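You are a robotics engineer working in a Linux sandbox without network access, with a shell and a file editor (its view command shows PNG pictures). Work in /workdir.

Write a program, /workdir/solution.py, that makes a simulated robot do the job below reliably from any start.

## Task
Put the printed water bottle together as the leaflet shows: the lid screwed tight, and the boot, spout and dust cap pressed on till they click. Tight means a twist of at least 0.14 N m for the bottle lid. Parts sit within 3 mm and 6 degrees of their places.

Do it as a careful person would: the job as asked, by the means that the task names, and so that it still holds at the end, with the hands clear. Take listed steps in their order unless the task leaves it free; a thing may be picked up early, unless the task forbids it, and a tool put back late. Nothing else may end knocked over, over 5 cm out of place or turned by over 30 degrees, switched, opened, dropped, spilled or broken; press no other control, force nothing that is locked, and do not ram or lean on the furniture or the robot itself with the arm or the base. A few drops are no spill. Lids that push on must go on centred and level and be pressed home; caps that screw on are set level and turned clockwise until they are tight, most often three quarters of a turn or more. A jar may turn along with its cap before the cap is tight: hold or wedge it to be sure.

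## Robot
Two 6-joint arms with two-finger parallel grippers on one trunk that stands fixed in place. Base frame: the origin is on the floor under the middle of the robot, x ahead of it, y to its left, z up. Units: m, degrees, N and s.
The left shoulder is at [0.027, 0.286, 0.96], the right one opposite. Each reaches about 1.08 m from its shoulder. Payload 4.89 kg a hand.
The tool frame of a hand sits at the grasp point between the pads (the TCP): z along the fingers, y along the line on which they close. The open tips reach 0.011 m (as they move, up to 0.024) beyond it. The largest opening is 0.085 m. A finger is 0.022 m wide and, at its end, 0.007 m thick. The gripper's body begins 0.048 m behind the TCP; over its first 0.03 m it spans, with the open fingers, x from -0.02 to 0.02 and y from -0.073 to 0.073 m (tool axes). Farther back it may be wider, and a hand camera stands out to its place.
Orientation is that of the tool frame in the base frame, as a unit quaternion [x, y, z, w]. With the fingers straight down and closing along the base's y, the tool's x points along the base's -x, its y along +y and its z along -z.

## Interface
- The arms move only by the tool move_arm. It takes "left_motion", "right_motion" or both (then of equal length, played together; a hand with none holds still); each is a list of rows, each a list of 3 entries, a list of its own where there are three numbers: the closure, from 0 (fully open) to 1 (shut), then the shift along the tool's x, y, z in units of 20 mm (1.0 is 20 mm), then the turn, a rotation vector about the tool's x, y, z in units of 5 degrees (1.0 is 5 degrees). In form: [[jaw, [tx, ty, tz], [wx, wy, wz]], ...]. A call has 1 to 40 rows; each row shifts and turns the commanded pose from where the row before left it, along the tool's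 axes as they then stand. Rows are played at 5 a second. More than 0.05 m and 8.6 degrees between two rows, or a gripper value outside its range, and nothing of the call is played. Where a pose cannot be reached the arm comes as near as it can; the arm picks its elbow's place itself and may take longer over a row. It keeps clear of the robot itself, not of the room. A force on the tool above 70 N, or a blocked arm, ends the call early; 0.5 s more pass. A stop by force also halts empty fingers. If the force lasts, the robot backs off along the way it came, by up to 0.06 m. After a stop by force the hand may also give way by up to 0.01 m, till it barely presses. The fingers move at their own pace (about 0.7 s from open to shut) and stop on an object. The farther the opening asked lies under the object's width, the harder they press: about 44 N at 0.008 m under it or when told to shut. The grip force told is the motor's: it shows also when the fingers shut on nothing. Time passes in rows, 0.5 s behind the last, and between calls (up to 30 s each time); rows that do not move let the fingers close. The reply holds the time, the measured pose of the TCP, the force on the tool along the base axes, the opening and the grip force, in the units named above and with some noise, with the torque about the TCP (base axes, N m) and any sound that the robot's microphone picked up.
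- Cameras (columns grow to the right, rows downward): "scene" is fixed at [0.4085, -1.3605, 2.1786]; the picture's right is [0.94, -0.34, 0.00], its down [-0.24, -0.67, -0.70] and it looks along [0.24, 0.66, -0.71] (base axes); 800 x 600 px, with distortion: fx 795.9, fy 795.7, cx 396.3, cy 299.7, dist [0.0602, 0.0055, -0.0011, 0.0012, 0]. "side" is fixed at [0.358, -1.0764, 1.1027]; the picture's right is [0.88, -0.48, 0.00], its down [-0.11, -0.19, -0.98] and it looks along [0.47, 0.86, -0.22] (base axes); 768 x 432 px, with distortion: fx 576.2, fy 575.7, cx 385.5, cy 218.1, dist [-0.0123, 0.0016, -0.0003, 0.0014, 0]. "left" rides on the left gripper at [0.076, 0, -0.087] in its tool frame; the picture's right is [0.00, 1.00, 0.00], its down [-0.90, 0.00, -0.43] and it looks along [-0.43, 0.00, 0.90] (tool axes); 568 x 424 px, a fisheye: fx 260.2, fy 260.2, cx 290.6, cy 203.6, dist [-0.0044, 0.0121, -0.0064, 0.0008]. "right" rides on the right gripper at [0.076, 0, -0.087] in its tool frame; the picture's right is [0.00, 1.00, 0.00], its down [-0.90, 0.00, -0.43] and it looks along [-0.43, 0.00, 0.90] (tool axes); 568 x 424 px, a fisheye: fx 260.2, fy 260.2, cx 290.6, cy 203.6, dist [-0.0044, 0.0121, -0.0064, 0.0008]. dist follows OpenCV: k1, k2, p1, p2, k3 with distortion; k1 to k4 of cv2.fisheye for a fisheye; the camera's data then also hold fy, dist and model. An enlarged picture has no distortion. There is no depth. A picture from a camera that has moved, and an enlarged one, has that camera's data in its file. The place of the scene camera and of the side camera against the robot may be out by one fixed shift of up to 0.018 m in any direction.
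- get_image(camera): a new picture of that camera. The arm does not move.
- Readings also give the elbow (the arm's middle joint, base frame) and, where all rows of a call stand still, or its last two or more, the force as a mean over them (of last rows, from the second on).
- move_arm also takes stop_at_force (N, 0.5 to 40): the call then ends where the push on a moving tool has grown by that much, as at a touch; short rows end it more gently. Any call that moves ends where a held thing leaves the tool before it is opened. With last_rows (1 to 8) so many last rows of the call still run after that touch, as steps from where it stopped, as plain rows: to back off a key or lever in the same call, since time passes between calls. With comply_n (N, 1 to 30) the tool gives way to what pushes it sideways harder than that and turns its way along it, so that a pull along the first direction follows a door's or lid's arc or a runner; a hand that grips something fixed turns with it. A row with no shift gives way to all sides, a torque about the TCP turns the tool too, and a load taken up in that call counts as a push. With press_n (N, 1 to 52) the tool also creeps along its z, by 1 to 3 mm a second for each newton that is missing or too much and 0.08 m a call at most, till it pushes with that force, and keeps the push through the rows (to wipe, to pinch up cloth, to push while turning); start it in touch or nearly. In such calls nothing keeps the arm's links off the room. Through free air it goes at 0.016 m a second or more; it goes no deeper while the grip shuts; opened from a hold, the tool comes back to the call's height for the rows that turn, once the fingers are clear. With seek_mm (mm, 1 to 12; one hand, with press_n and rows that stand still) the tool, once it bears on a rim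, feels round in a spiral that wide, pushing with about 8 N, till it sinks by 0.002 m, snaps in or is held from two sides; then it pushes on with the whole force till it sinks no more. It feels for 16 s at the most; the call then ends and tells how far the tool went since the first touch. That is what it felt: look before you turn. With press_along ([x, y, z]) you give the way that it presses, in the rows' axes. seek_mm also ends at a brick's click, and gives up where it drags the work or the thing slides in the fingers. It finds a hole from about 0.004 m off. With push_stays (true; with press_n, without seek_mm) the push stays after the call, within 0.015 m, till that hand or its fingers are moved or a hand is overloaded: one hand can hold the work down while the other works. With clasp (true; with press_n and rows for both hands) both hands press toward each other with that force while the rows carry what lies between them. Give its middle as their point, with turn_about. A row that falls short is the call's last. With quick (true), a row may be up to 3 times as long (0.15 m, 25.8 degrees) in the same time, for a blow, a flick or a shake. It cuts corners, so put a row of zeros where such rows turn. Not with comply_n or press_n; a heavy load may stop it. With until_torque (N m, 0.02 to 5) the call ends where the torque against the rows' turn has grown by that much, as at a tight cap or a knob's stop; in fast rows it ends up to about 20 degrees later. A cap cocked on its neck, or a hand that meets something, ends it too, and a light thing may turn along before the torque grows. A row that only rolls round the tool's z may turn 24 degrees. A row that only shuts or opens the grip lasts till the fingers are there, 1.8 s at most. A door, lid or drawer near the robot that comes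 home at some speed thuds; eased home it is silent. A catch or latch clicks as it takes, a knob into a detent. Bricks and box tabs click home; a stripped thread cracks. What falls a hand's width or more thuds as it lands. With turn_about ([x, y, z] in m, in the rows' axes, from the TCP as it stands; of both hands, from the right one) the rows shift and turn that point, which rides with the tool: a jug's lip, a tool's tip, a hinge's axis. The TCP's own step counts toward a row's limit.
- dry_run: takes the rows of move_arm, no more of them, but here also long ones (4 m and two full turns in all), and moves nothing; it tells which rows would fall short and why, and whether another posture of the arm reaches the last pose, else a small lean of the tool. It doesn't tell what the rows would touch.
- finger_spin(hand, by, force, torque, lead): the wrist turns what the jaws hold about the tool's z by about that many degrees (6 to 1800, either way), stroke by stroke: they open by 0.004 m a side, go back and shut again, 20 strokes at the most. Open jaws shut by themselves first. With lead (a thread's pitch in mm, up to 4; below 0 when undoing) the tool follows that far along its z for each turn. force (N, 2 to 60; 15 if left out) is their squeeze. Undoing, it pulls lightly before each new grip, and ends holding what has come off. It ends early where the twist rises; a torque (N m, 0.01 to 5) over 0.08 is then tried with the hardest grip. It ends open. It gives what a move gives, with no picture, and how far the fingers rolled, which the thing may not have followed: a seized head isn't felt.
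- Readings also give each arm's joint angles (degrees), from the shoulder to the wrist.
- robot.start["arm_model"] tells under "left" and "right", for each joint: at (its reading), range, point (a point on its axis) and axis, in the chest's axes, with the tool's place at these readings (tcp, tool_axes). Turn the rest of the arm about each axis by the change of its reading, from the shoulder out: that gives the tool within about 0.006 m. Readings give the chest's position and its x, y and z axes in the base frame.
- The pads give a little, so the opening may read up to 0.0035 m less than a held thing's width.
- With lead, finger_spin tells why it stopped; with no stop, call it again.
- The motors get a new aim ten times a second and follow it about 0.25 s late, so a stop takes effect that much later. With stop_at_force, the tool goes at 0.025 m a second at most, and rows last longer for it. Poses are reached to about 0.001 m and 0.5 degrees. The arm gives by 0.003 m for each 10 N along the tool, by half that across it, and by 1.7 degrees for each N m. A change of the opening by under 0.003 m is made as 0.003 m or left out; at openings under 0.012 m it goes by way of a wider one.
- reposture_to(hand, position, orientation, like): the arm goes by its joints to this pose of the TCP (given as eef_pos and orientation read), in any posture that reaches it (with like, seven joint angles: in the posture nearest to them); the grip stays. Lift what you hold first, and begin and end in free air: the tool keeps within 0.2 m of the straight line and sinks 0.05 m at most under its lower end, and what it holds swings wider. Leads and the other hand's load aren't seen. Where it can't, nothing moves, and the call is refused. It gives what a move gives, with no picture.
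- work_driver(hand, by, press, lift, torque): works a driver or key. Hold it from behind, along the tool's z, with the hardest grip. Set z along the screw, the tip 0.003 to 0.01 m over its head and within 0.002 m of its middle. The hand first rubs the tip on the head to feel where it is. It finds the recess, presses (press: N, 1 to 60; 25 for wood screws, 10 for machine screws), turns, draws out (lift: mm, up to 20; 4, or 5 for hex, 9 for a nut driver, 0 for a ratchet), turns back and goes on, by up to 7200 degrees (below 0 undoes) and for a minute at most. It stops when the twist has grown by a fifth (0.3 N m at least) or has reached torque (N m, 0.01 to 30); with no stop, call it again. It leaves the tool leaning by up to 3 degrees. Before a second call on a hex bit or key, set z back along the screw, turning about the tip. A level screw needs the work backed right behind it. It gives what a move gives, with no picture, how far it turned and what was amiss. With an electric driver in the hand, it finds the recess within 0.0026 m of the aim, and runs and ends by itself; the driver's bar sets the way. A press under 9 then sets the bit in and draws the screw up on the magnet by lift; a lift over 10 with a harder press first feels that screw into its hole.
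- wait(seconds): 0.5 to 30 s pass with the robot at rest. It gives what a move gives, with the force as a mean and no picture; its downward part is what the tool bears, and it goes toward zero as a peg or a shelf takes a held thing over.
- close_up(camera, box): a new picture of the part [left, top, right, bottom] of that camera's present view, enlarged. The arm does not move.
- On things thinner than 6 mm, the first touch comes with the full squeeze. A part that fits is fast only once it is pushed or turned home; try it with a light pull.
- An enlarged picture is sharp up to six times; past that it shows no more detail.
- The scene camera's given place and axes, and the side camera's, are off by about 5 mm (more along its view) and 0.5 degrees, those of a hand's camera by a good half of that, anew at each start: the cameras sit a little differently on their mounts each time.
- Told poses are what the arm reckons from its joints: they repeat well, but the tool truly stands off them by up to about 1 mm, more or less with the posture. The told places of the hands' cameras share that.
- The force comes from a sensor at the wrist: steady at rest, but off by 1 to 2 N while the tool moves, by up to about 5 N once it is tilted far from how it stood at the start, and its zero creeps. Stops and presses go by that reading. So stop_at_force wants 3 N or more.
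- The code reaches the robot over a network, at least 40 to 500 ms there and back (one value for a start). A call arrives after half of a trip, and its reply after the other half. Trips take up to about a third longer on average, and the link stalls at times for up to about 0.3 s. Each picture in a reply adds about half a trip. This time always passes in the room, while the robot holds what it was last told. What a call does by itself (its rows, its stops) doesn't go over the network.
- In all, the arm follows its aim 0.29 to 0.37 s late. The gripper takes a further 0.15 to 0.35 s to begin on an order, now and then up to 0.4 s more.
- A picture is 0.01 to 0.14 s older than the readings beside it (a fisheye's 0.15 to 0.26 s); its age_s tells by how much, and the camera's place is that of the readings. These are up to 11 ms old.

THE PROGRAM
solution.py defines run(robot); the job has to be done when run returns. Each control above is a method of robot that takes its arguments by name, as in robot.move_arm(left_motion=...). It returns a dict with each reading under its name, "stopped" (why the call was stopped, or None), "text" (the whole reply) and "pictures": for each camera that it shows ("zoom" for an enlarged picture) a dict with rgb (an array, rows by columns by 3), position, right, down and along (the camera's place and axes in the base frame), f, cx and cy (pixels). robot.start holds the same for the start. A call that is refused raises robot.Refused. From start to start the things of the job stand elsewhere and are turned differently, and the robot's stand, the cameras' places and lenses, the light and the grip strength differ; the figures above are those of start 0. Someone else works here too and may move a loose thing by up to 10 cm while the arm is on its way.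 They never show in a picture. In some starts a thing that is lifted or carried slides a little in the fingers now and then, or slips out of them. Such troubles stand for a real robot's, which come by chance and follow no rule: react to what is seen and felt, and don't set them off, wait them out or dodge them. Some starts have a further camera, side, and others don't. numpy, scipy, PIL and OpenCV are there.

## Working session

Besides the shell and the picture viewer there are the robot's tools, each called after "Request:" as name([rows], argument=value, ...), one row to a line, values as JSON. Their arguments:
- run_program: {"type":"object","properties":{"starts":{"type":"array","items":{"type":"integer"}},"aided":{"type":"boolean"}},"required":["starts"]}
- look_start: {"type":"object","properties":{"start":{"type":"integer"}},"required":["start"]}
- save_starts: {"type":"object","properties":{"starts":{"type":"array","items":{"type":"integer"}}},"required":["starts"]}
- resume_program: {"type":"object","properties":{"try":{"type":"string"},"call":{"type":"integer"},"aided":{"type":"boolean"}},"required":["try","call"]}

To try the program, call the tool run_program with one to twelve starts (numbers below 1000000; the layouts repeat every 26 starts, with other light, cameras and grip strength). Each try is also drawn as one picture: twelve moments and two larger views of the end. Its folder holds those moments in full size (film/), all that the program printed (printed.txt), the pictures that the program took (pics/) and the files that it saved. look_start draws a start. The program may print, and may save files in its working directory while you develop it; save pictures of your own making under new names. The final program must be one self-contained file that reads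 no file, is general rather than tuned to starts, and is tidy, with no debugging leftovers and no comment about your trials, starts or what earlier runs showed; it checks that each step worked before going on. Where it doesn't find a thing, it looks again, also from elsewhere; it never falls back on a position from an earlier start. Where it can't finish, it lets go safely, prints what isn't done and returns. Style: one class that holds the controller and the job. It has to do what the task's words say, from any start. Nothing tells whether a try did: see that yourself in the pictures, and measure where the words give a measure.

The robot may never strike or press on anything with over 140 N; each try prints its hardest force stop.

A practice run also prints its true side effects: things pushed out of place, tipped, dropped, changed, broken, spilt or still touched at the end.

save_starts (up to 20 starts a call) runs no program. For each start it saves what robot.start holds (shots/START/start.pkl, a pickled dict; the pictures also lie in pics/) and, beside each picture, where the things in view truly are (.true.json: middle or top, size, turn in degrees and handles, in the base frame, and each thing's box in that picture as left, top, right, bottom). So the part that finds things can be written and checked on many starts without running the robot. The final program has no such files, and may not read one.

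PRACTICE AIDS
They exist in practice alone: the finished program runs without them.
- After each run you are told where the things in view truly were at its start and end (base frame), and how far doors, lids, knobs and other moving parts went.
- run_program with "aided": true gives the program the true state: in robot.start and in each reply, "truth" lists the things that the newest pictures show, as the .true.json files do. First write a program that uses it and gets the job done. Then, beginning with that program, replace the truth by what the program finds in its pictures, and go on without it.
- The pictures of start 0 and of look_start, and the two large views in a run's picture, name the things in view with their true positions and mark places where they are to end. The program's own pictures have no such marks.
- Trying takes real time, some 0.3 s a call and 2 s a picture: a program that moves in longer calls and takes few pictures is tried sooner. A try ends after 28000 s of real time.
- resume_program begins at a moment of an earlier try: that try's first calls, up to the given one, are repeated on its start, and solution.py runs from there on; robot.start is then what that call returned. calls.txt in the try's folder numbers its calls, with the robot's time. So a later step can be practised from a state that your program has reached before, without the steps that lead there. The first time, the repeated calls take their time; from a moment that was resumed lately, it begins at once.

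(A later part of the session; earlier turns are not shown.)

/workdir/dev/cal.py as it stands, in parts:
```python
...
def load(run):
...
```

View /workdir/m1.png

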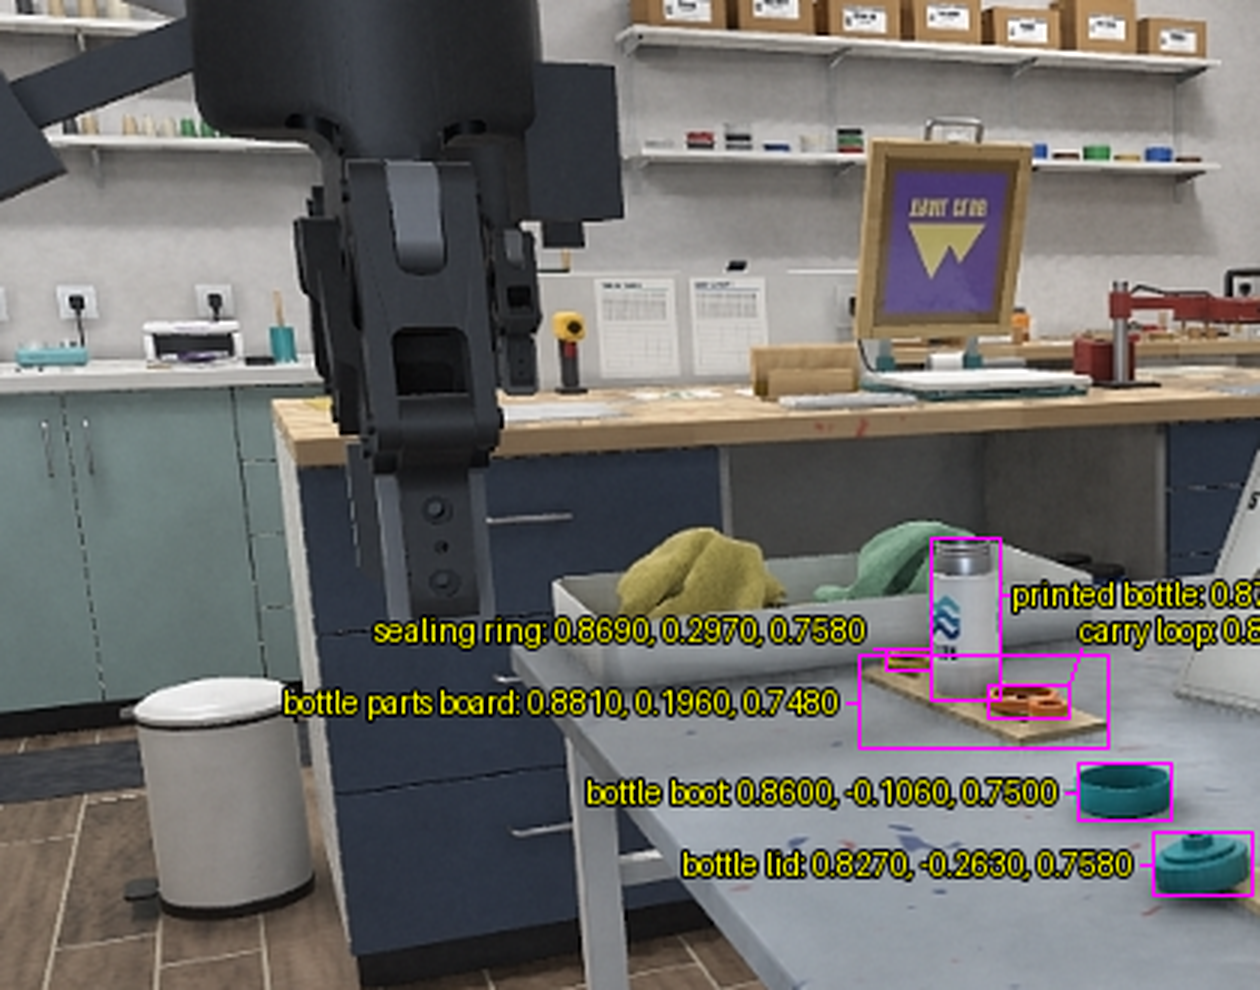

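```bash
cd /workdir; ls; ls src dev; wc src/*.py dev/*.py; cat src/a_geometry.py src/b_parts.py
```

```text
dev
m1.png
pics
runs
shots
solution.py
src
start0
summ.py
tmp
dev:
__pycache__
arm.py
cal.py
core.py
exp.py
fitv.py
lib.py
mini.py
mont.py
t_cal.py
t_col.py
t_find.py
t_ik.py
t_mask.py
t_prof.py
t_rect.py

src:
a_geometry.py
b_parts.py
c_sight.py
   65   245  1759 src/a_geometry.py
   40   370  2487 src/b_parts.py
  186  1495 10308 src/c_sight.py
  121   849  6936 dev/arm.py
   31    86  1737 dev/cal.py
   71   330  2206 dev/core.py
   22    74  1138 dev/exp.py
  105   931  6543 dev/fitv.py
   32   126  2250 dev/lib.py
   46   140  2485 dev/mini.py
   12    40   541 dev/mont.py
   33    99  1901 dev/t_cal.py
   13    36   556 dev/t_col.py
   20   124  1326 dev/t_find.py
   15    40   878 dev/t_ik.py
   11    24   446 dev/t_mask.py
   61   210  3988 dev/t_prof.py
   13    45   975 dev/t_rect.py
  897  5264 48460 total
"""Puts the printed water bottle together, in the order of its leaflet.

Every part is a body of revolution. The hand cameras find it by its colour and measure it by
fitting its outline. A part is gripped upright (after being stood up, if need be), measured in
the hand, brought over its seat, lowered by touch and then pressed or screwed home.
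"""
from types import SimpleNamespace as Rec

import cv2
import numpy as np
from scipy.spatial.transform import Rotation

MM = 0.001
UP = np.array([0.0, 0.0, 1.0])


# ---------------------------------------------------------------- geometry

def unit(v):
    v = np.asarray(v, float)
    return v / np.maximum(np.linalg.norm(v, axis=-1, keepdims=True), 1e-12)


def length(v):
    return np.linalg.norm(v, axis=-1)


def flat(v):
    return v * np.array([1.0, 1.0, 0.0])


def ramp(x, zero, one):
    return np.clip((x - zero) / (one - zero), 0, 1)


def turn(vector):
    """The matrix of a rotation vector in radians."""
    return cv2.Rodrigues(np.asarray(vector, float))[0]


def turn_vector(matrix):
    return Rotation.from_matrix(matrix).as_rotvec()


def heading(degrees):
    radians = np.radians(degrees)
    return np.stack([np.cos(radians), np.sin(radians), 0 * radians], -1)


def frame(z, x=None):
    """Axes with the given z, and with x as near to the given one as can be."""
    z = unit(z)
    if x is None:
        x = np.eye(3)[np.argmin(np.abs(z))]
    x = unit(x - z * (x @ z))
    return np.column_stack([x, np.cross(z, x), z])


def angle(a, b):
    return np.degrees(np.arccos(np.clip(unit(a) @ unit(b), -1, 1)))


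def angle_about(axis, a, b):
    """The turn about the axis, in radians, that takes a to b."""
    return np.arctan2(axis @ np.cross(a, b), a @ b - (axis @ a) * (axis @ b))


# ---------------------------------------------------------------- the parts

def shape(name, colour, patch, *corners):
    """A body of revolution, from the corners (radius, height in mm) of its section.

    patch is about how much of its colour shows, in square mm.
    """
    section = np.array(corners + corners[:1]) * MM
    radius, height = section.max(0)
    return Rec(name=name, colour=colour, patch=patch * MM ** 2, section=section, radius=radius, height=height)


BOOT = shape("boot", "teal", 3400, (0, 0), (29.9, 0), (31.44, 2.2), (31.44, 18.7), (30.8, 19.8), (29.4, 19.8),
             (28.3, 17.5), (28.3, 3.8), (0, 3.8))
BOTTLE = shape("bottle", "white", 150, (0, 0), (26.1, 0), (28.16, 3.7), (28.4, 98), (27.1, 99.7), (22.3, 99.7),
               (22.3, 120), (21.3, 123.75), (19.56, 123.75), (19.56, 10), (0, 10))
LOOP = shape("carry loop", "orange", 1200, (23.3, 0), (27.6, 0), (27.6, 8.06), (23.3, 8.06))
RING = shape("sealing ring", "yellow", 700, (24, 0), (26.2, 0), (27.04, 1), (27.04, 4.2), (26.2, 5.2), (24, 5.2),
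             (23.1, 4.2), (23.1, 1))
LID = shape("lid", "teal", 2800, (23.1, 0), (27.35, 0), (27.38, 15.2), (26.47, 16.2), (21, 16.2), (21, 19.2),
            (20, 20.2), (9, 20.2), (9, 26.2), (8, 27.2), (5.5, 27.2), (4.4, 26.2), (4.4, 13.15), (23.1, 13.15))
STRAW = shape("straw", "green", 600, (2.5, 0), (3.6, 0), (3.6, 118), (6.95, 118), (6.95, 121), (3.55, 121),
              (3.55, 135), (2.5, 135))
SPOUT = shape("spout", "orange", 700, (9.5, 0), (13.45, 0), (13.41, 13.24), (8, 17.1), (7.2, 29.1), (5.5, 31.15),
              (1.95, 31.15), (1.95, 24), (9.5, 12))
CAP = shape("dust cap", "blue", 2200, (0, 0), (23.9, 0), (23.9, 34.6), (22.2, 40.4), (17.3, 43.5), (0, 43.5))
PARTS = (BOOT, BOTTLE, LOOP, RING, LID, STRAW, SPOUT, CAP)

# How much a pixel has each colour, from the logs of green/red and blue/green against the table's.
COLOURS = {
    "teal": lambda a, b: ramp(a, 0.35, 0.75) * ramp(b, -0.5, -0.25) * ramp(b, 0.5, 0.3),
    "orange": lambda a, b: ramp(a, -0.3, -0.55) * ramp(b, -0.3, -0.6),
    "yellow": lambda a, b: ramp(b, -0.6, -1.0) * ramp(a, -0.5, -0.35) * ramp(a, 0.3, 0.1),
    "green": lambda a, b: ramp(a, 0.2, 0.5) * ramp(b, -0.2, -0.45),
    "blue": lambda a, b: ramp(a, 0.05, 0.2) * ramp(a, 0.7, 0.5) * ramp(b, -0.2, -0.05) * ramp(b - a, 0.1, 0),
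    "print": lambda a, b: ramp(a, 0.15, 0.3) * ramp(b, -0.02, 0.08),
    "wood": lambda a, b: ramp(a, -0.03, -0.1) * ramp(a, -0.6, -0.45) * ramp(b, -0.1, -0.2),
}
```

```bash
cd /workdir; cat src/c_sight.py; cat dev/arm.py
```

```text
# ---------------------------------------------------------------- seeing

def project(view, points):
    q = (points - view.eye) @ view.axes
    return q[..., :2] / np.maximum(q[..., 2:], MM) * view.f + view.centre


def on_plane(view, pixel, z):
    """Where the ray through a pixel meets the level plane at height z."""
    ray = view.axes @ np.append((pixel - view.centre) / view.f, 1)
    return view.eye + ray * (z - view.eye[2]) / min(ray[2], -0.05)


def pick(image, pixels, outside=0):
    """The image's values at the nearest pixels."""
    columns, rows = np.moveaxis(np.round(pixels).astype(int), -1, 0)
    inside = (columns >= 0) & (rows >= 0) & (columns < image.shape[1]) & (rows < image.shape[0])
    return np.where(inside, image[rows * inside, columns * inside], outside)


def colour_map(view, colour):
    if colour not in view.maps:
        red, green, blue = np.moveaxis(view.logs, 2, 0)
        if colour == "white":
            view.maps[colour] = np.maximum(3 * np.clip(blue, -0.5, 1), 1.5 * colour_map(view, "print"))
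        else:
            view.maps[colour] = COLOURS[colour](green - red, blue - green).astype(np.float32)
    return view.maps[colour]


def cast(section, eye, rays):
    """The distance along each ray to a body of revolution, all in the body's own frame."""
    (r0, z0), (r1, z1) = section[:-1].T, section[1:].T
    z1 = np.where(np.abs(z1 - z0) < 1e-6, z0 + 1e-6, z1)
    slope = (r1 - r0) / (z1 - z0)
    rise = rays[:, 2:]
    radius, growth = r0 + slope * (eye[2] - z0), slope * rise
    a = (rays[:, :2] ** 2).sum(1, keepdims=True) - growth ** 2
    b = rays[:, :2] @ eye[:2, None] - radius * growth
    c = eye[:2] @ eye[:2] - radius ** 2
    with np.errstate(invalid="ignore", divide="ignore"):
        root = np.sqrt(b * b - a * c)
        far = np.stack([(-b - root) / a, (-b + root) / a])
        share = (eye[2] + far * rise - z0) / (z1 - z0)
        return np.where((far > 0) & (share >= 0) & (share <= 1), far, np.inf).min((0, 2))


def outline(part, base, axis, view, gap):
    """Points, a gap apart, on the edges that the view shows of a part whose bottom is at base.

    With each comes the direction across the edge, and whether it lies on the silhouette.
    """
    axes, section = frame(axis), part.section
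    eye = (view.eye - base) @ axes
    steps = np.diff(section, axis=0)
    normals = unit(steps[:, ::-1] * [1, -1])
    away, bearing = max(np.hypot(*eye[:2]), 1e-6), np.arctan2(eye[1], eye[0])
    found = []
    for corner, step, before, after in zip(section, steps, np.roll(normals, 1, 0), normals):
        radius, z = corner
        if radius > 0:
            phi = np.linspace(0, 2 * np.pi, int(2 * np.pi * radius / gap) + 4, endpoint=False)
            sight = np.column_stack([away * np.cos(phi - bearing) - radius, np.full(len(phi), eye[2] - z)])
            facing = (sight @ before > 0).astype(int) + (sight @ after > 0)
            convex = before[0] * after[1] > before[1] * after[0]
            found += [(p, *corner, *(before + after), 0, 0, 1)
                      for p in phi[((facing == 1) & convex) | ((facing == 2) & (before @ after < 0.6))]]
        if after[0] > 0.05:
            cosine = (radius - after[1] / after[0] * (eye[2] - z)) / away
            count = int(length(step) / gap + 0.5) * (abs(cosine) < 1)
            found += [(bearing + side * np.arccos(cosine), *(corner + step * (i + 0.5) / count), *after, *step, 0)
                      for i in range(count) for side in (-1, 1)]
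    found = np.array(found)
    radial = heading(np.degrees(found[:, 0]))
    points, out, along = (radial * found[:, [i]] + UP * found[:, [i + 1]] for i in (1, 3, 5))
    sight = points + 0.05 * MM * unit(out) - eye
    across = unit(np.cross(along + np.cross(UP, radial) * found[:, [7]], sight))
    across *= np.where((across * out).sum(1, keepdims=True) < 0, -1, 1)
    seen = cast(section, eye, unit(sight)) > length(sight) - 0.3 * MM
    points, across = points[seen], across[seen]
    rim = np.isinf(cast(section, eye, unit(points + 0.25 * MM * across - eye)))
    return Rec(points=base + points @ axes.T, across=across @ axes.T, rim=rim, height=points[:, 2])


def match(part, base, axis, view, reach, gap, above=-1):
    """Looks for the edge in the picture that belongs to each point of a part's outline.

    Gives the points, the directions across their edges, how far off the edges lie that way
    (within reach, in m), and how clear they are, from 0 to 1.
    """
    line = outline(part, base, axis, view, gap)
    pixels = project(view, line.points)
    keep = pick(view.open, pixels, False) & (line.height > above)
    points, across, rim, pixels = line.points[keep], line.across[keep], line.rim[keep], pixels[keep]
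    if not len(points):
        return Rec(points=points, across=across, rim=rim, off=np.zeros(0), clear=np.zeros(0))
    pixel = length(base + axis * part.height / 2 - view.eye) / view.f
    step = max(pixel, reach / 24)
    count = max(2, int(reach / step + 0.5))
    stride = (project(view, points + step * across) - pixels)[:, None]
    places = pixels[:, None] + np.arange(-count - 4, count + 5)[:, None] * stride
    aside = unit(stride[..., ::-1] * [1, -1]) * np.clip(gap / pixel / 3, 1, 4)
    places = np.concatenate([places - aside, places, places + aside]).astype(np.float32)

    def strips(image):
        values = cv2.remap(image, places[..., 0], places[..., 1], cv2.INTER_LINEAR, borderMode=cv2.BORDER_REPLICATE)
        return values.reshape(3, len(points), places.shape[1], -1).mean(0)

    light, tone = strips(view.image), strips(colour_map(view, part.colour))[..., 0]
    slope = length(light[:, 5:-3] - light[:, 3:-5]) / (length(light[:, 4:-4]) + 30)
    drop = np.clip((tone[:, :-8] + tone[:, 2:-6] - tone[:, 6:-2] - tone[:, 8:]) / 1.2, 0, 1)
    by_colour = rim & ((line.height[keep] < 0.1) | (part is not BOTTLE))
    clear = ramp(slope, 0.015, 0.07) * np.where(by_colour[:, None], drop, 1)
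    left, middle, right = slope[:, :-2], slope[:, 1:-1], slope[:, 2:]
    spots = np.arange(1 - count, count) + np.clip((left - right) / np.minimum(2 * (left + right) - 4 * middle, -1e-6), -0.5, 0.5)
    clear = clear[:, 1:-1] * ((middle >= left) & (middle >= right))
    best = np.arange(len(points)), np.argmax(clear * (1 + middle) * np.exp(-(spots / count) ** 2), 1)
    return Rec(points=points, across=across, rim=rim, off=spots[best] * step, clear=clear[best])


def solve(rows, offs, weights, stiffness, drift, scale):
    """The robust least-squares step for rows @ step = offs, on springs that have drifted so far."""
    step = np.zeros(len(stiffness))
    for soft in (4 * scale, 2 * scale, scale, scale):
        weighed = rows.T * weights / (1 + ((rows @ step - offs) / soft) ** 2) ** 2
        step = np.linalg.solve(weighed @ rows + np.diag(stiffness), weighed @ offs - stiffness * drift)
    return step


def fit(part, base, axis, views, reaches, gap=2 * MM, give=(0.02, 0.02, 0.02, 30), above=-1):
    """Moves a part till its outline lies on the edges in the views.

    The reaches (mm) are those of the successive searches. Springs hold the part near the pose given:
    give is how far it may be expected to move along x, y and z (m) and to tilt (degrees).
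    """
    axes, first = frame(axis), base + axis * part.height / 2
    middle, drift = first, np.zeros(5)
    spread = np.array([*give[:3], np.radians(give[3]), np.radians(give[3])])
    for reach in np.array(reaches) * MM:
        found = [match(part, middle - axis * part.height / 2, axis, view, reach, gap, above) for view in views]
        points, across, rim, off, clear = (np.concatenate([getattr(f, key) for f in found])
                                           for key in ("points", "across", "rim", "off", "clear"))
        rows = np.column_stack([across, np.cross(points - middle, across) @ axes[:, :2]])
        weights = clear * np.where(rim, 1, 0.05 if reach > 2.5 * MM else 0.5)
        drift = drift + solve(rows, off, weights, (0.4 * reach / spread) ** 2, drift, reach / 4)
        middle, axis = first + drift[:3], turn(axes[:, :2] @ drift[3:]) @ axes[:, 2]
    hit = clear * (np.abs(off) < 0.5 * reach)
    return Rec(part=part, base=middle - axis * part.height / 2, axis=axis, middle=middle,
               share=hit[rim].sum() / (rim.sum() + 5), score=((hit - 0.45) * np.where(rim, 1, 0.5)).sum() * gap)


def half_height(part, axis):
    """About how high the middle of a part lies above what it rests on."""
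    return abs(axis[2]) * part.height / 2 + np.hypot(*axis[:2]) * part.radius


def patches(part, views, table):
    """Patches of a part's colour and of about its size, the likeliest first, as (view, pixel, place)."""
    found, slack = [], np.log(8 if part is BOTTLE else 3.5)
    for view in views:
        mask = (colour_map(view, "print" if part is BOTTLE else part.colour) > 0.5) & view.open
        mask = cv2.morphologyEx(mask.astype(np.uint8), cv2.MORPH_CLOSE, np.ones((5, 5)))
        _, _, stats, pixels = cv2.connectedComponentsWithStats(mask)
        for area, pixel in zip(stats[1:, cv2.CC_STAT_AREA], pixels[1:]):
            place = on_plane(view, pixel, table + 0.008 + part.height / 2)
            misfit = abs(np.log(area * (length(place - view.eye) / view.f) ** 2 / part.patch))
            if misfit < slack:
                found.append((misfit + angle(place - view.eye, -UP) / 40, view, pixel, place))
    return [entry[1:] for entry in sorted(found, key=lambda entry: entry[0])]


def identify(part, view, pixel, views, table):
    """The pose of a part that best explains the patch at this pixel of a view."""
    lying = 16 if part.height > 0.1 else 8
    axes = [UP, *heading(np.arange(lying) * 360 / lying)]
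    if part in (BOOT, LID, SPOUT, CAP):
        axes += [-UP, *unit(UP + 0.4 * heading(np.arange(4) * 90))]
    size, tries = max(part.radius, part.height / 3) / MM, []
    for axis in axes:
        middle = on_plane(view, pixel, table + 0.006 + half_height(part, axis))
        tries.append(fit(part, middle - axis * part.height / 2, axis, views, (0.7 * size, 0.5 * size, 8, 5, 3), 5 * MM,
                         give=(0.05, 0.05, 0.01, 25)))
    tries.sort(key=lambda pose: -pose.score)
    return max((fit(part, pose.base, pose.axis, views, (5, 3, 2, 2)) for pose in tries[:4]), key=lambda pose: pose.score)
from core import *
class Arm:
    def __init__(self, robot):
        self.robot = robot
        self.state = robot.start
        self.jaw = {h: 1 - self.state[h + "_width"] / 0.085 for h in ("left", "right")}
        self.jaw = {h: float(np.clip(j, 0, 1)) for h, j in self.jaw.items()}
        self.arms = {h: self.read_arm(robot.start["arm_model"][h]) for h in ("left", "right")}
        self.fix = {h: np.zeros(6) for h in ("left", "right")}

    def read_arm(self, model):
        chest, axes = np.array(self.state["chest position"]), np.array(self.state["chest axes"])
        used = [i for i, a in enumerate(model["axis"]) if np.any(a)]
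        arm = Rec(used=used, at=np.radians(model["at"])[used], range=np.radians(model["range"])[used],
                  point=chest + np.array(model["point"])[used] @ axes,
                  axis=unit(np.array(model["axis"])[used] @ axes),
                  tcp=chest + np.array(model["tcp"]) @ axes,
                  tool=frame(np.array(model["tool_axes"][2]) @ axes, np.array(model["tool_axes"][0]) @ axes))
        arm.wrist = arm.point[4] + arm.axis[4] * ((arm.tcp - arm.point[4]) @ arm.axis[4])
        return arm

    def forward(self, hand, joints):
        """The tool's pose, and the places of the joints, at these joint angles."""
        arm = self.arms[hand]
        axes, shift, places = np.eye(3), np.zeros(3), []
        for point, axis, change in zip(arm.point, arm.axis, joints - arm.at):
            places.append(axes @ point + shift)
            axes = axes @ turn(axis * change)
            shift = places[-1] - axes @ point
        return axes @ arm.tcp + shift, axes @ arm.tool, np.array(places)

    def inverse(self, hand, place, axes):
        """Joint angles for a pose, with the elbow up and the wrist as at the start; None if out of reach."""
        arm = self.arms[hand]
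        point, axis = arm.point, arm.axis
        whole = axes @ arm.tool.T
        wrist = place + whole @ (arm.wrist - arm.tcp)
        out, was = (wrist - point[0]) * [1, 1, 0], (arm.wrist - point[0]) * [1, 1, 0]
        aside = was @ axis[1]
        if np.linalg.norm(out) < 2 * abs(aside):
            return None
        radial = unit(was - aside * axis[1])
        q0 = angle_about(axis[0], radial * np.sqrt(out @ out - aside ** 2) + aside * axis[1], out)
        back = turn(-axis[0] * q0)
        wrist, whole = point[0] + back @ (wrist - point[0]), back @ whole
        last = whole @ axis[5]
        second = unit(np.cross(axis[1], last)) * np.sign(np.cross(axis[1], axis[5]) @ axis[4])
        pitch = angle_about(axis[1], axis[4], second)
        flat = np.eye(3) - np.outer(axis[1], axis[1])
        goal = flat @ (wrist - turn(axis[1] * pitch) @ (arm.wrist - point[3]) - point[1])
        upper, fore = flat @ (point[2] - point[1]), flat @ (point[3] - point[2])
        bend = (goal @ goal - upper @ upper - fore @ fore) / (2 * np.linalg.norm(upper) * np.linalg.norm(fore))
        if abs(bend) > 1:
            return None
        q2 = np.arccos(bend) - angle_about(axis[1], upper, fore)
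        q1 = angle_about(axis[1], upper + turn(axis[1] * q2) @ fore, goal)
        whole = turn(-axis[1] * pitch) @ whole
        q4 = angle_about(axis[4], axis[5], whole @ axis[5])
        q5 = angle_about(axis[5], axis[4], turn(-axis[4] * q4) @ whole @ axis[4])
        joints = arm.at + [q0, q1, q2 * (axis[2] @ axis[1]), (pitch - q1 - q2) * (axis[3] @ axis[1]), q4, q5]
        middle = arm.range.mean(1)
        joints = (joints - middle + np.pi) % (2 * np.pi) - np.pi + middle
        margin = np.radians([3, 3, 10, 3, 3, 3])
        return joints if np.all((joints > arm.range[:, 0] + margin) & (joints < arm.range[:, 1] - margin)) else None

    def pose(self, hand):
        return np.array(self.state[hand + "_eef_pos"]), Rotation.from_quat(self.state[hand + "_orientation"]).as_matrix()

    def joints(self, hand):
        return np.radians(self.state[hand + "_joint angles"])[self.arms[hand].used]

    def play(self, hand, poses, rest=0, **options):
        """Lead the tool through the poses, one row each."""
        rows, (place, axes) = [], self.pose(hand)
        for to, to_axes in poses:
            rows.append([self.jaw[hand], (axes.T @ (to - place) / 0.02).tolist(),
                         (np.degrees(turn_vector(axes.T @ to_axes)) / 5).tolist()])
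            place, axes = to, to_axes
        rows += [[self.jaw[hand], [0, 0, 0], [0, 0, 0]]] * rest
        for i in range(0, len(rows), 40):
            self.state = self.robot.move_arm(**{hand + "_motion": rows[i:i + 40]}, **options)
            if self.state["stopped"]:
                break
        return self.state["stopped"]

    def line(self, hand, place, axes=None, step=0.04, rest=0, **options):
        start, start_axes = self.pose(hand)
        swing = np.zeros(3) if axes is None else turn_vector(start_axes.T @ axes)
        count = int(max(np.linalg.norm(place - start) / step, np.degrees(np.linalg.norm(swing)) / 8)) + 1
        shares = np.arange(1, count + 1) / count
        return self.play(hand, [(start + (place - start) * s, start_axes @ turn(swing * s)) for s in shares], rest, **options)

    def swing(self, hand, place, axes, rest=0):
        start, goal = self.joints(hand), self.inverse(hand, place, axes)
        assert goal is not None, (hand, place, axes)
        count = 1
        while True:
            path = [self.forward(hand, start + (goal - start) * s)[:2] for s in np.linspace(0, 1, count + 1)]
            path[0], path[-1] = self.pose(hand), (place, axes)
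            worst = max(max(np.linalg.norm(b[0] - a[0]) / 0.045, np.degrees(np.linalg.norm(turn_vector(a[1].T @ b[1]))) / 8.2) for a, b in zip(path, path[1:]))
            if worst <= 1:
                break
            count = max(count + 1, int(count * worst))
        return self.play(hand, path[1:], rest)

    def grip(self, hand, width):
        self.jaw[hand] = float(np.clip(1 - width / 0.085, 0, 1))
        self.play(hand, [], rest=1)
        return self.state[hand + "_width"]

    def snap(self, hand, target, radius):
        """An enlarged picture round a place."""
        place, axes = self.pose(hand)
        mount = np.column_stack([[0, 1, 0], [-0.9026, 0, -0.4304], [-0.4304, 0, 0.9026]])
        lens = self.lens = getattr(self, 'lens', None) or self.robot.start["pictures"].get("left") or dict(f=260.2,cx=290.6,cy=203.6)
        q = (target - place - axes @ [0.076, 0, -0.087]) @ axes @ mount
        spot = np.array([lens["cx"], lens["cy"]]) + lens["f"] * unit(q[:2]) * np.arctan2(np.hypot(*q[:2]), q[2])
        half = max(47, lens["f"] * np.arcsin(min(0.8, radius / np.linalg.norm(q))))
        box = np.concatenate([np.maximum(spot - half, 0), np.minimum(spot + half, [568, 424])])
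        shot = self.robot.close_up(camera=hand, box=[int(round(b)) for b in box])["pictures"]["zoom"]
        return dict(shot=shot, hand=hand, pose=(place, axes), width=self.state[hand + "_width"])
```

```bash
cd /workdir; cat dev/lib.py; cat dev/t_find.py; cat dev/cal.py
```

```text
import numpy as np, pickle, glob, time, os, sys
np.set_printoptions(suppress=True,linewidth=200,precision=4)
for f in sorted(glob.glob('/workdir/src/[a-c]_*.py')): exec(compile(open(f).read(),f,'exec'))
def mkview(shot,white=None,fix=np.zeros(6)):
    axes=frame(shot['along'],np.array(shot['right']))
    image=cv2.GaussianBlur(shot['rgb'].astype(np.float32),(0,0),0.9)
    if white is None: white=np.median(image.reshape(-1,3),0)
    op=np.zeros(image.shape[:2],bool); op[3:-3,3:-3]=True
    return Rec(eye=np.array(shot['position'])+axes@fix[:3],axes=axes@turn(fix[3:]),f=shot['f'],centre=np.array([shot['cx'],shot['cy']]),image=image,logs=np.log(image/white+0.04),maps={},open=op,white=white)
def overlay(view,poses,c=None,half=60,size=240):
    if c is None: x0=y0=0; im=view.image; k=size/im.shape[1]
    else:
        p=project(view,c); x0,y0=p-half; im=cv2.getRectSubPix(view.image,(2*half+1,2*half+1),(float(p[0]),float(p[1]))); k=size/(2*half+1)
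    im=cv2.resize(np.clip(im*1.15,0,255).astype(np.uint8),None,fx=k,fy=k,interpolation=cv2.INTER_CUBIC if k>1 else cv2.INTER_AREA)
    for q in poses:
        o=outline(q.part,q.base,q.axis,view,3*MM)
        for p,r in zip(project(view,o.points),o.rim):
            if np.abs(p).max()<1e4: cv2.circle(im,tuple(int(x) for x in ((p-[x0,y0]+.5)*k-.5)*8),8,(255,0,0) if r else (255,255,0),-1,cv2.LINE_AA,3)
    return im
def sheet(ims,cols,name='/workdir/m1.png'):
    from PIL import Image
    h=max(i.shape[0] for i in ims); w=max(i.shape[1] for i in ims); rows=(len(ims)+cols-1)//cols
    W=np.zeros((h*rows,w*cols,3),np.uint8)
    for k,i in enumerate(ims): W[h*(k//cols):h*(k//cols)+i.shape[0],w*(k%cols):w*(k%cols)+i.shape[1]]=i
    Image.fromarray(W).save(name)
NAMES=dict(zip(['boot','bottle','carry loop','sealing ring','lid','straw','spout','dust cap'],['bottle boot','printed bottle','carry loop','sealing ring','bottle lid','drinking straw','drinking spout','dust cap']))
def survey(s):
    V=pickle.load(open(f'/workdir/runs/014_start{s}/views.pkl','rb')); white={}; out=[]; T={}
    for v in V:
        w=mkview(v['shot'],white.get(v['hand'])); white.setdefault(v['hand'],w.white); w.hand=v['hand']; out.append(w)
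        T.update({t['name']:t for t in v['truth']})
    return out,T
from lib import *
ims=[]
S=[int(x) for x in sys.argv[1].split(',')]; P=[p for p in PARTS if len(sys.argv)<3 or p.name.split()[-1] in sys.argv[2]]
for s in S:
    V,T=survey(s)
    for part in P:
        t0=time.time(); done=[]; res=[]
        for view,pixel,place in patches(part,V,.74):
            if not(.6<place[0]<1.02) or any(length(flat(place-d))<.035 for d in done) or len(done)>=5: continue
            done.append(place)
            vs=sorted([v for v in V if v.hand==view.hand and pick(v.open,project(v,place),False)],key=lambda v:length(v.eye-place))[:2]
            q=identify(part,view,pixel,vs,.74); q.view=vs[0]; q.n=len(vs); res.append(q)
        res.sort(key=lambda q:-q.share)
        t=T[NAMES[part.name]]; c=np.array(t['centre'])
        if part is LOOP: c=c-heading(t['yaw'])*.0135
        good=[q for q in res if length(q.middle-c)<.012]; bad=[q for q in res if length(q.middle-c)>=.012]
        q=good[0] if good else (res[0] if res else None)
        print(s,'%-13s'%part.name,'%.1fs'%(time.time()-t0),len(res),'OK ' if good else 'BAD',q and ((q.middle-c)/MM).round(1),q and 'tilt %.0f/%d share %.2f score %.3f n%d'%(angle(q.axis,UP),t['tilt'],q.share,q.score,q.n),'| others',['%.2f'%b.share for b in bad])
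        if q: ims.append(overlay(q.view,[q],c,70 if part.height>.1 else 40,190))
sheet(ims,8)
import numpy as np; np.set_printoptions(suppress=True,linewidth=200,precision=2)
import pickle,sys,os; sys.path.insert(0,'/workdir/dev')
from fitv import *
from scipy.optimize import least_squares
BOOT=np.array([(0,0),(29.7,0),(31.3,1.6),(31.3,19.4),(30.8,20),(29.5,20),(28.7,18.5),(28.7,3),(0,3)])*MM
def calib(S,P,prof=BOOT):
    fix=np.zeros(6)
    for it,reach in enumerate([80,80,40,25,12,6,4]):
        C=[]
        for s in S:
            v=make_view(s['shot'],fix); o=outline(prof,P,UP,v); off,w=search(v,o,reach,'teal'); C.append((v,o,off,w*o.rim))
        def res(x):
            out=[]
            for v,o,off,w in C:
                u=Rec(eye=v.told[0]+v.told[1]@(x[:3]*MM),axes=v.told[1]@turn(np.radians(x[3:6])),f=v.f,centre=v.centre)
                out.append((((project(u,o.world-P+x[6:9]*MM)-o.pixels)*o.normals).sum(1)-off)*w)
            return np.concatenate(out+[x[:3]/3,x[3:6]/.3])
        r=least_squares(res,np.r_[fix[:3]/MM,np.degrees(fix[3:]),P/MM],loss='soft_l1',f_scale=max(.5,reach/8))
        fix=np.r_[r.x[:3]*MM,np.radians(r.x[3:6])]; P=r.x[6:9]*MM
    print(r.x,np.median(np.abs(r.fun[r.fun!=0])))
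    return fix,P
def load(run):
    V=pickle.load(open(f'/workdir/runs/{run}/views.pkl','rb')); f=f'/workdir/tmp/{run}.fix'
    if not os.path.exists(f):
        pickle.dump({h:calib([v for v in V if v['tag']=='calib' and v['hand']==h],np.array([.7,0,.74])) for h in ('left','right')},open(f,'wb'))
    F=pickle.load(open(f,'rb'))
    for v in V:
        v['view']=make_view(v['shot'],F[v['hand']][0]); v['shift']=np.array([.7,0,.74])-F[v['hand']][1]
        v['view'].eye=v['view'].eye+v['shift']
        o='left' if v['hand']=='right' else 'right'; v['oshift']=np.array([.7,0,.74])-F[o][1]
    return V
```

```bash
cd /workdir; cat solution.py | tail -70; cat dev/exp.py; cat dev/t_mask.py; cat dev/mont.py; ls runs | tail -30; python3 -c "
import pickle,json
s=pickle.load(open('shots/0/start.pkl','rb'))
print(s.keys()); print(json.dumps(s['arm_model']['right'])); print({k:(v if k!='rgb' else v.shape) for k,v in s['pictures']['right'].items()})
"; ls shots; ls shots/0 shots/0/pics; cat shots/0/pics/*scene*.true.json | head -80
```

```text
import sys
sys.path.insert(0,'/workdir/dev')
from exp import *
def run(robot):
    a=X(robot); h='right'; a.grip(h,.05); a.T(); R=down(180)
    def press(n):
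        a.show(n,'lid')
        for f in (8,15,22,30,38,46):
            a.play(h,[],rest=6,press_n=f); a.say('press%d'%f,h); a.show(n)
            if a.state.get('heard'): break
        a.line(h,a.pose(h)[0]+UP*.0003*f); a.say('up',h); a.grip(h,.075); a.line(h,a.pose(h)[0]+UP*.06); a.show(n); a.pic(h,L+UP*.02,.04)
    s=a.c('spout'); a.swing(h,np.r_[s[:2],.96],R); z=.7505+reach(.026)
    a.line(h,np.r_[s[:2],z+.04],stop_at_force=4); a.line(h,np.r_[s[:2],z],stop_at_force=4); a.grip(h,0.015); a.say('spout',h)
    a.line(h,np.r_[s[:2],z+.165]); L=a.c('lid'); a.swing(h,np.r_[L[:2],z+.165],R,rest=1); a.show('spout','lid')
    p=a.pose(h)[0]+(a.c('lid')-a.c('spout'))*[1,1,0]; a.line(h,p-UP*0.008,rest=1); a.pic(h,L+UP*.02,.03)
    a.line(h,p-UP*0.05,step=.002,stop_at_force=4); a.say('touch',h); press('spout')
    a.show('cap'); s=a.c('cap'); a.swing(h,np.r_[.8,-.5,.97],R); a.line(h,np.r_[s[:2],.86]); z=.762+reach(.047)
    a.line(h,np.r_[s[:2],z],stop_at_force=4); a.grip(h,0.043); a.say('cap',h); a.line(h,a.pose(h)[0]+UP*.03)
    a.line(h,np.r_[.75,-.5,.81]); a.line(h,np.r_[.75,-.5,.75],step=.005,stop_at_force=5); a.grip(h,.075); a.line(h,np.r_[.75,-.5,.83]); a.show('cap')
    s=a.c('cap'); z=.748+reach(.047); a.line(h,np.r_[s[:2],z]); a.grip(h,0.042); a.say('cap',h)
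    a.line(h,np.r_[s[:2],z+.18]); a.swing(h,np.r_[L[:2],z+.18],R,rest=1); a.show('cap','lid')
    p=a.pose(h)[0]+(a.c('lid')-a.c('cap'))*[1,1,0]; a.line(h,p-UP*0.008,rest=1); a.pic(h,L+UP*.04,.04)
    a.line(h,p-UP*0.06,step=.002,stop_at_force=4); a.say('touch',h); press('cap')
    robot.close_up(camera='scene',box=[290,270,400,380])
import sys,os,time,pickle
from arm import *
np.set_printoptions(suppress=True,linewidth=200,precision=4)
def down(yaw,t=0): return frame(-UP,heading(yaw))@turn([0,-np.radians(t),0])
def reach(w): return 0.0112+np.sqrt(0.057**2-(w/2-0.006)**2)-0.04378
class X(Arm):
    def __init__(s,robot):
        if 'arm_model' not in robot.start:
            st=pickle.load(open('/workdir/shots/0/start.pkl','rb'))
            robot.start['arm_model']=st['arm_model']
        super().__init__(robot)
    def T(s):
        r=s.robot.get_image(camera='scene'); s.t={t['name'].split()[-1]:t for t in r['truth']}; return s.t
    def c(s,n): return np.array(s.t[n]['centre'])
    def show(s,*names):
        s.T()
        for n in names:
            t=s.t.get(n); print('   ',n,t and (t['centre'],t['yaw'],t['tilt'],t['foot_top_z']))
    def say(s,tag,h):
        st=s.state; tx=st['text']
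        print(tag,st[h+'_eef_pos'],'F',st[h+'_contact_force'],'T',st[h+'_ft_torque'],'w',st[h+'_width'],st[h+'_grip_force'],'|',st['stopped'],'|',{k:v for k,v in st.items() if 'sound' in k or 'heard' in k})
    def pic(s,h,p,r=0.05): return s.snap(h,np.array(p),r)
from lib import *
ims=[]
pal=dict(wood=(90,60,30),teal=(0,160,160),orange=(255,120,0),yellow=(255,255,0),green=(0,255,0),blue=(150,200,255),print=(255,0,255))
for s in (1,2,3,9,33,38):
    V,T=survey(s)
    for v in (V[1],V[3],V[4]):
        im=np.zeros((568,568,3),np.float32)
        for c,p in pal.items():
            m=colour_map(v,c)[...,None]; im=im*(1-m)+m*np.array(p)
        ims.append(im[300:540,30:550].astype(np.uint8))
sheet(ims,3)
import sys
from PIL import Image, ImageDraw
# usage: mont.py cols size files...
cols=int(sys.argv[1]); sz=int(sys.argv[2]); fs=sys.argv[3:]
ims=[Image.open(f).convert('RGB') for f in fs]
ims=[im.resize((sz,int(im.height*sz/im.width)),Image.LANCZOS) for im in ims]
h=max(im.height for im in ims); rows=(len(ims)+cols-1)//cols
W=Image.new('RGB',(sz*cols,h*rows))
for k,(im,f) in enumerate(zip(ims,fs)):
    ImageDraw.Draw(im).text((3,3),f.split('/')[-1][:-4],fill=(255,0,0))
    W.paste(im,(sz*(k%cols),h*(k//cols)))
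W.save('/workdir/m1.png')
013_start5
014_start1
014_start11
014_start2
014_start3
014_start33
014_start36
014_start38
014_start6
014_start8
014_start9
015_start0
016_start0
017_start0
018_start0
019_start0
020_start0
021_start0
022_start1
022_start2
022_start26
022_start3
022_start6
023_start26
024_start26
025_start26
026_start26
027_start26
028_start26
029_start26
dict_keys(['stopped', 'text', 'clock', 'left_eef_pos', 'left_orientation', 'left_contact_force', 'left_ft_torque', 'left_width', 'left_grip_force', 'left_joint angles', 'left_elbow', 'right_eef_pos', 'right_orientation', 'right_contact_force', 'right_ft_torque', 'right_width', 'right_grip_force', 'right_joint angles', 'right_elbow', 'chest position', 'chest axes', 'pictures', 'arm_model'])
{"at": [-49.94, -14.95, 0.0, 121.5, 106.59, 90.0, -49.87], "range": [[-170.0, 170.0], [-95.0, 112.0], [0.0, 0.0], [2.0, 164.0], [-66.0, 273.0], [-170.0, 170.0], [-175.0, 175.0]], "point": [[0.06, -0.42, 0.0], [0.1656, -0.3312, 0.0], [0.1656, -0.3312, 0.0], [-0.0052, -0.3316, 0.4106], [0.2366, -0.6192, 0.299], [0.3338, -0.5374, 0.299], [0.3982, -0.614, 0.1991]], "axis": [[0.0, 0.0, 1.0], [0.7653, 0.6437, 0.0], [0.0, 0.0, 0.0], [0.7653, 0.6437, 0.0], [-0.7653, -0.6437, 0.0], [-0.6437, 0.7653, -0.0008], [0.0005, -0.0006, -1.0]], "slides": [false, false, false, false, false, false, false], "tcp": [0.3983, -0.6141, 0.057], "tool_axes": [[-1.0, 0.0011, -0.0005], [0.0011, 1.0, -0.0006], [0.0005, -0.0006, -1.0]]}
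{'position': array([ 0.3219, -0.6143,  1.1034]), 'right': array([ 9.0e-04,  1.0e+00, -1.8e-03]), 'down': array([ 9.029e-01, -1.000e-04,  4.300e-01]), 'along': array([ 0.43  , -0.0021, -0.9029]), 'f': 260.2, 'cx': 290.6, 'cy': 203.6, 'fy': 260.2, 'dist': array([-0.0044,  0.0121, -0.0064,  0.0008]), 'model': 'fisheye', 'age_s': 0.204, 'rgb': (424, 568, 3)}
0
1
10
11
12
2
26
27
28
29
3
30
31
32
33
34
35
36
37
38
4
5
6
7
8
9
shots/0:
pics
start.pkl

shots/0/pics:
000_left.json
000_left.png
000_left.true.json
000_right.json
000_right.png
000_right.true.json
000_scene.json
000_scene.png
000_scene.true.json
000_side.json
000_side.png
000_side.true.json
{"time_s": 0.0, "things": [{"name": "bottle boot", "centre": [0.86, -0.106, 0.75], "size": [0.064, 0.062, 0.02], "yaw": -6.0, "tilt": 0, "foot_top_z": [0.74, 0.76], "box": [381, 301, 407, 325]}, {"name": "carry loop", "centre": [0.891, 0.109, 0.76], "size": [0.082, 0.055, 0.008], "yaw": -83.0, "tilt": 0, "foot_top_z": [0.756, 0.764], "box": [365, 240, 388, 262]}, {"name": "sealing ring", "centre": [0.869, 0.297, 0.758], "size": [0.054, 0.054, 0.005], "yaw": -83.0, "tilt": 0, "foot_top_z": [0.756, 0.761], "box": [339, 203, 351, 217]}, {"name": "drinking straw", "centre": [0.873, -0.38, 0.815], "size": [0.014, 0.014, 0.135], "yaw": -88.0, "tilt": 0, "foot_top_z": [0.748, 0.883], "box": [440, 356, 448, 387]}, {"name": "printed bottle", "centre": [0.879, 0.21, 0.81], "size": [0.056, 0.056, 0.124], "yaw": -83.0, "tilt": 0, "foot_top_z": [0.748, 0.872], "box": [350, 191, 372, 238]}, {"name": "bottle lid", "centre": [0.827, -0.263, 0.758], "size": [0.056, 0.054, 0.027], "yaw": -111.0, "tilt": 10, "foot_top_z": [0.738, 0.778], "box": [391, 352, 416, 373]}, {"name": "drinking spout", "centre": [0.903, -0.298, 0.763], "size": [0.028, 0.026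, 0.031], "yaw": 81.0, "tilt": 0, "foot_top_z": [0.748, 0.779], "box": [434, 356, 446, 371]}, {"name": "dust cap", "centre": [0.927, -0.537, 0.766], "size": [0.049, 0.049, 0.043], "yaw": -15.0, "tilt": 11, "foot_top_z": [0.739, 0.793], "box": [480, 427, 507, 456]}, {"name": "bottle parts board", "centre": [0.881, 0.196, 0.748], "size": [0.27, 0.08, 0.016], "yaw": -83.0, "tilt": 0, "foot_top_z": [0.74, 0.756], "box": [331, 206, 400, 272]}]}
```

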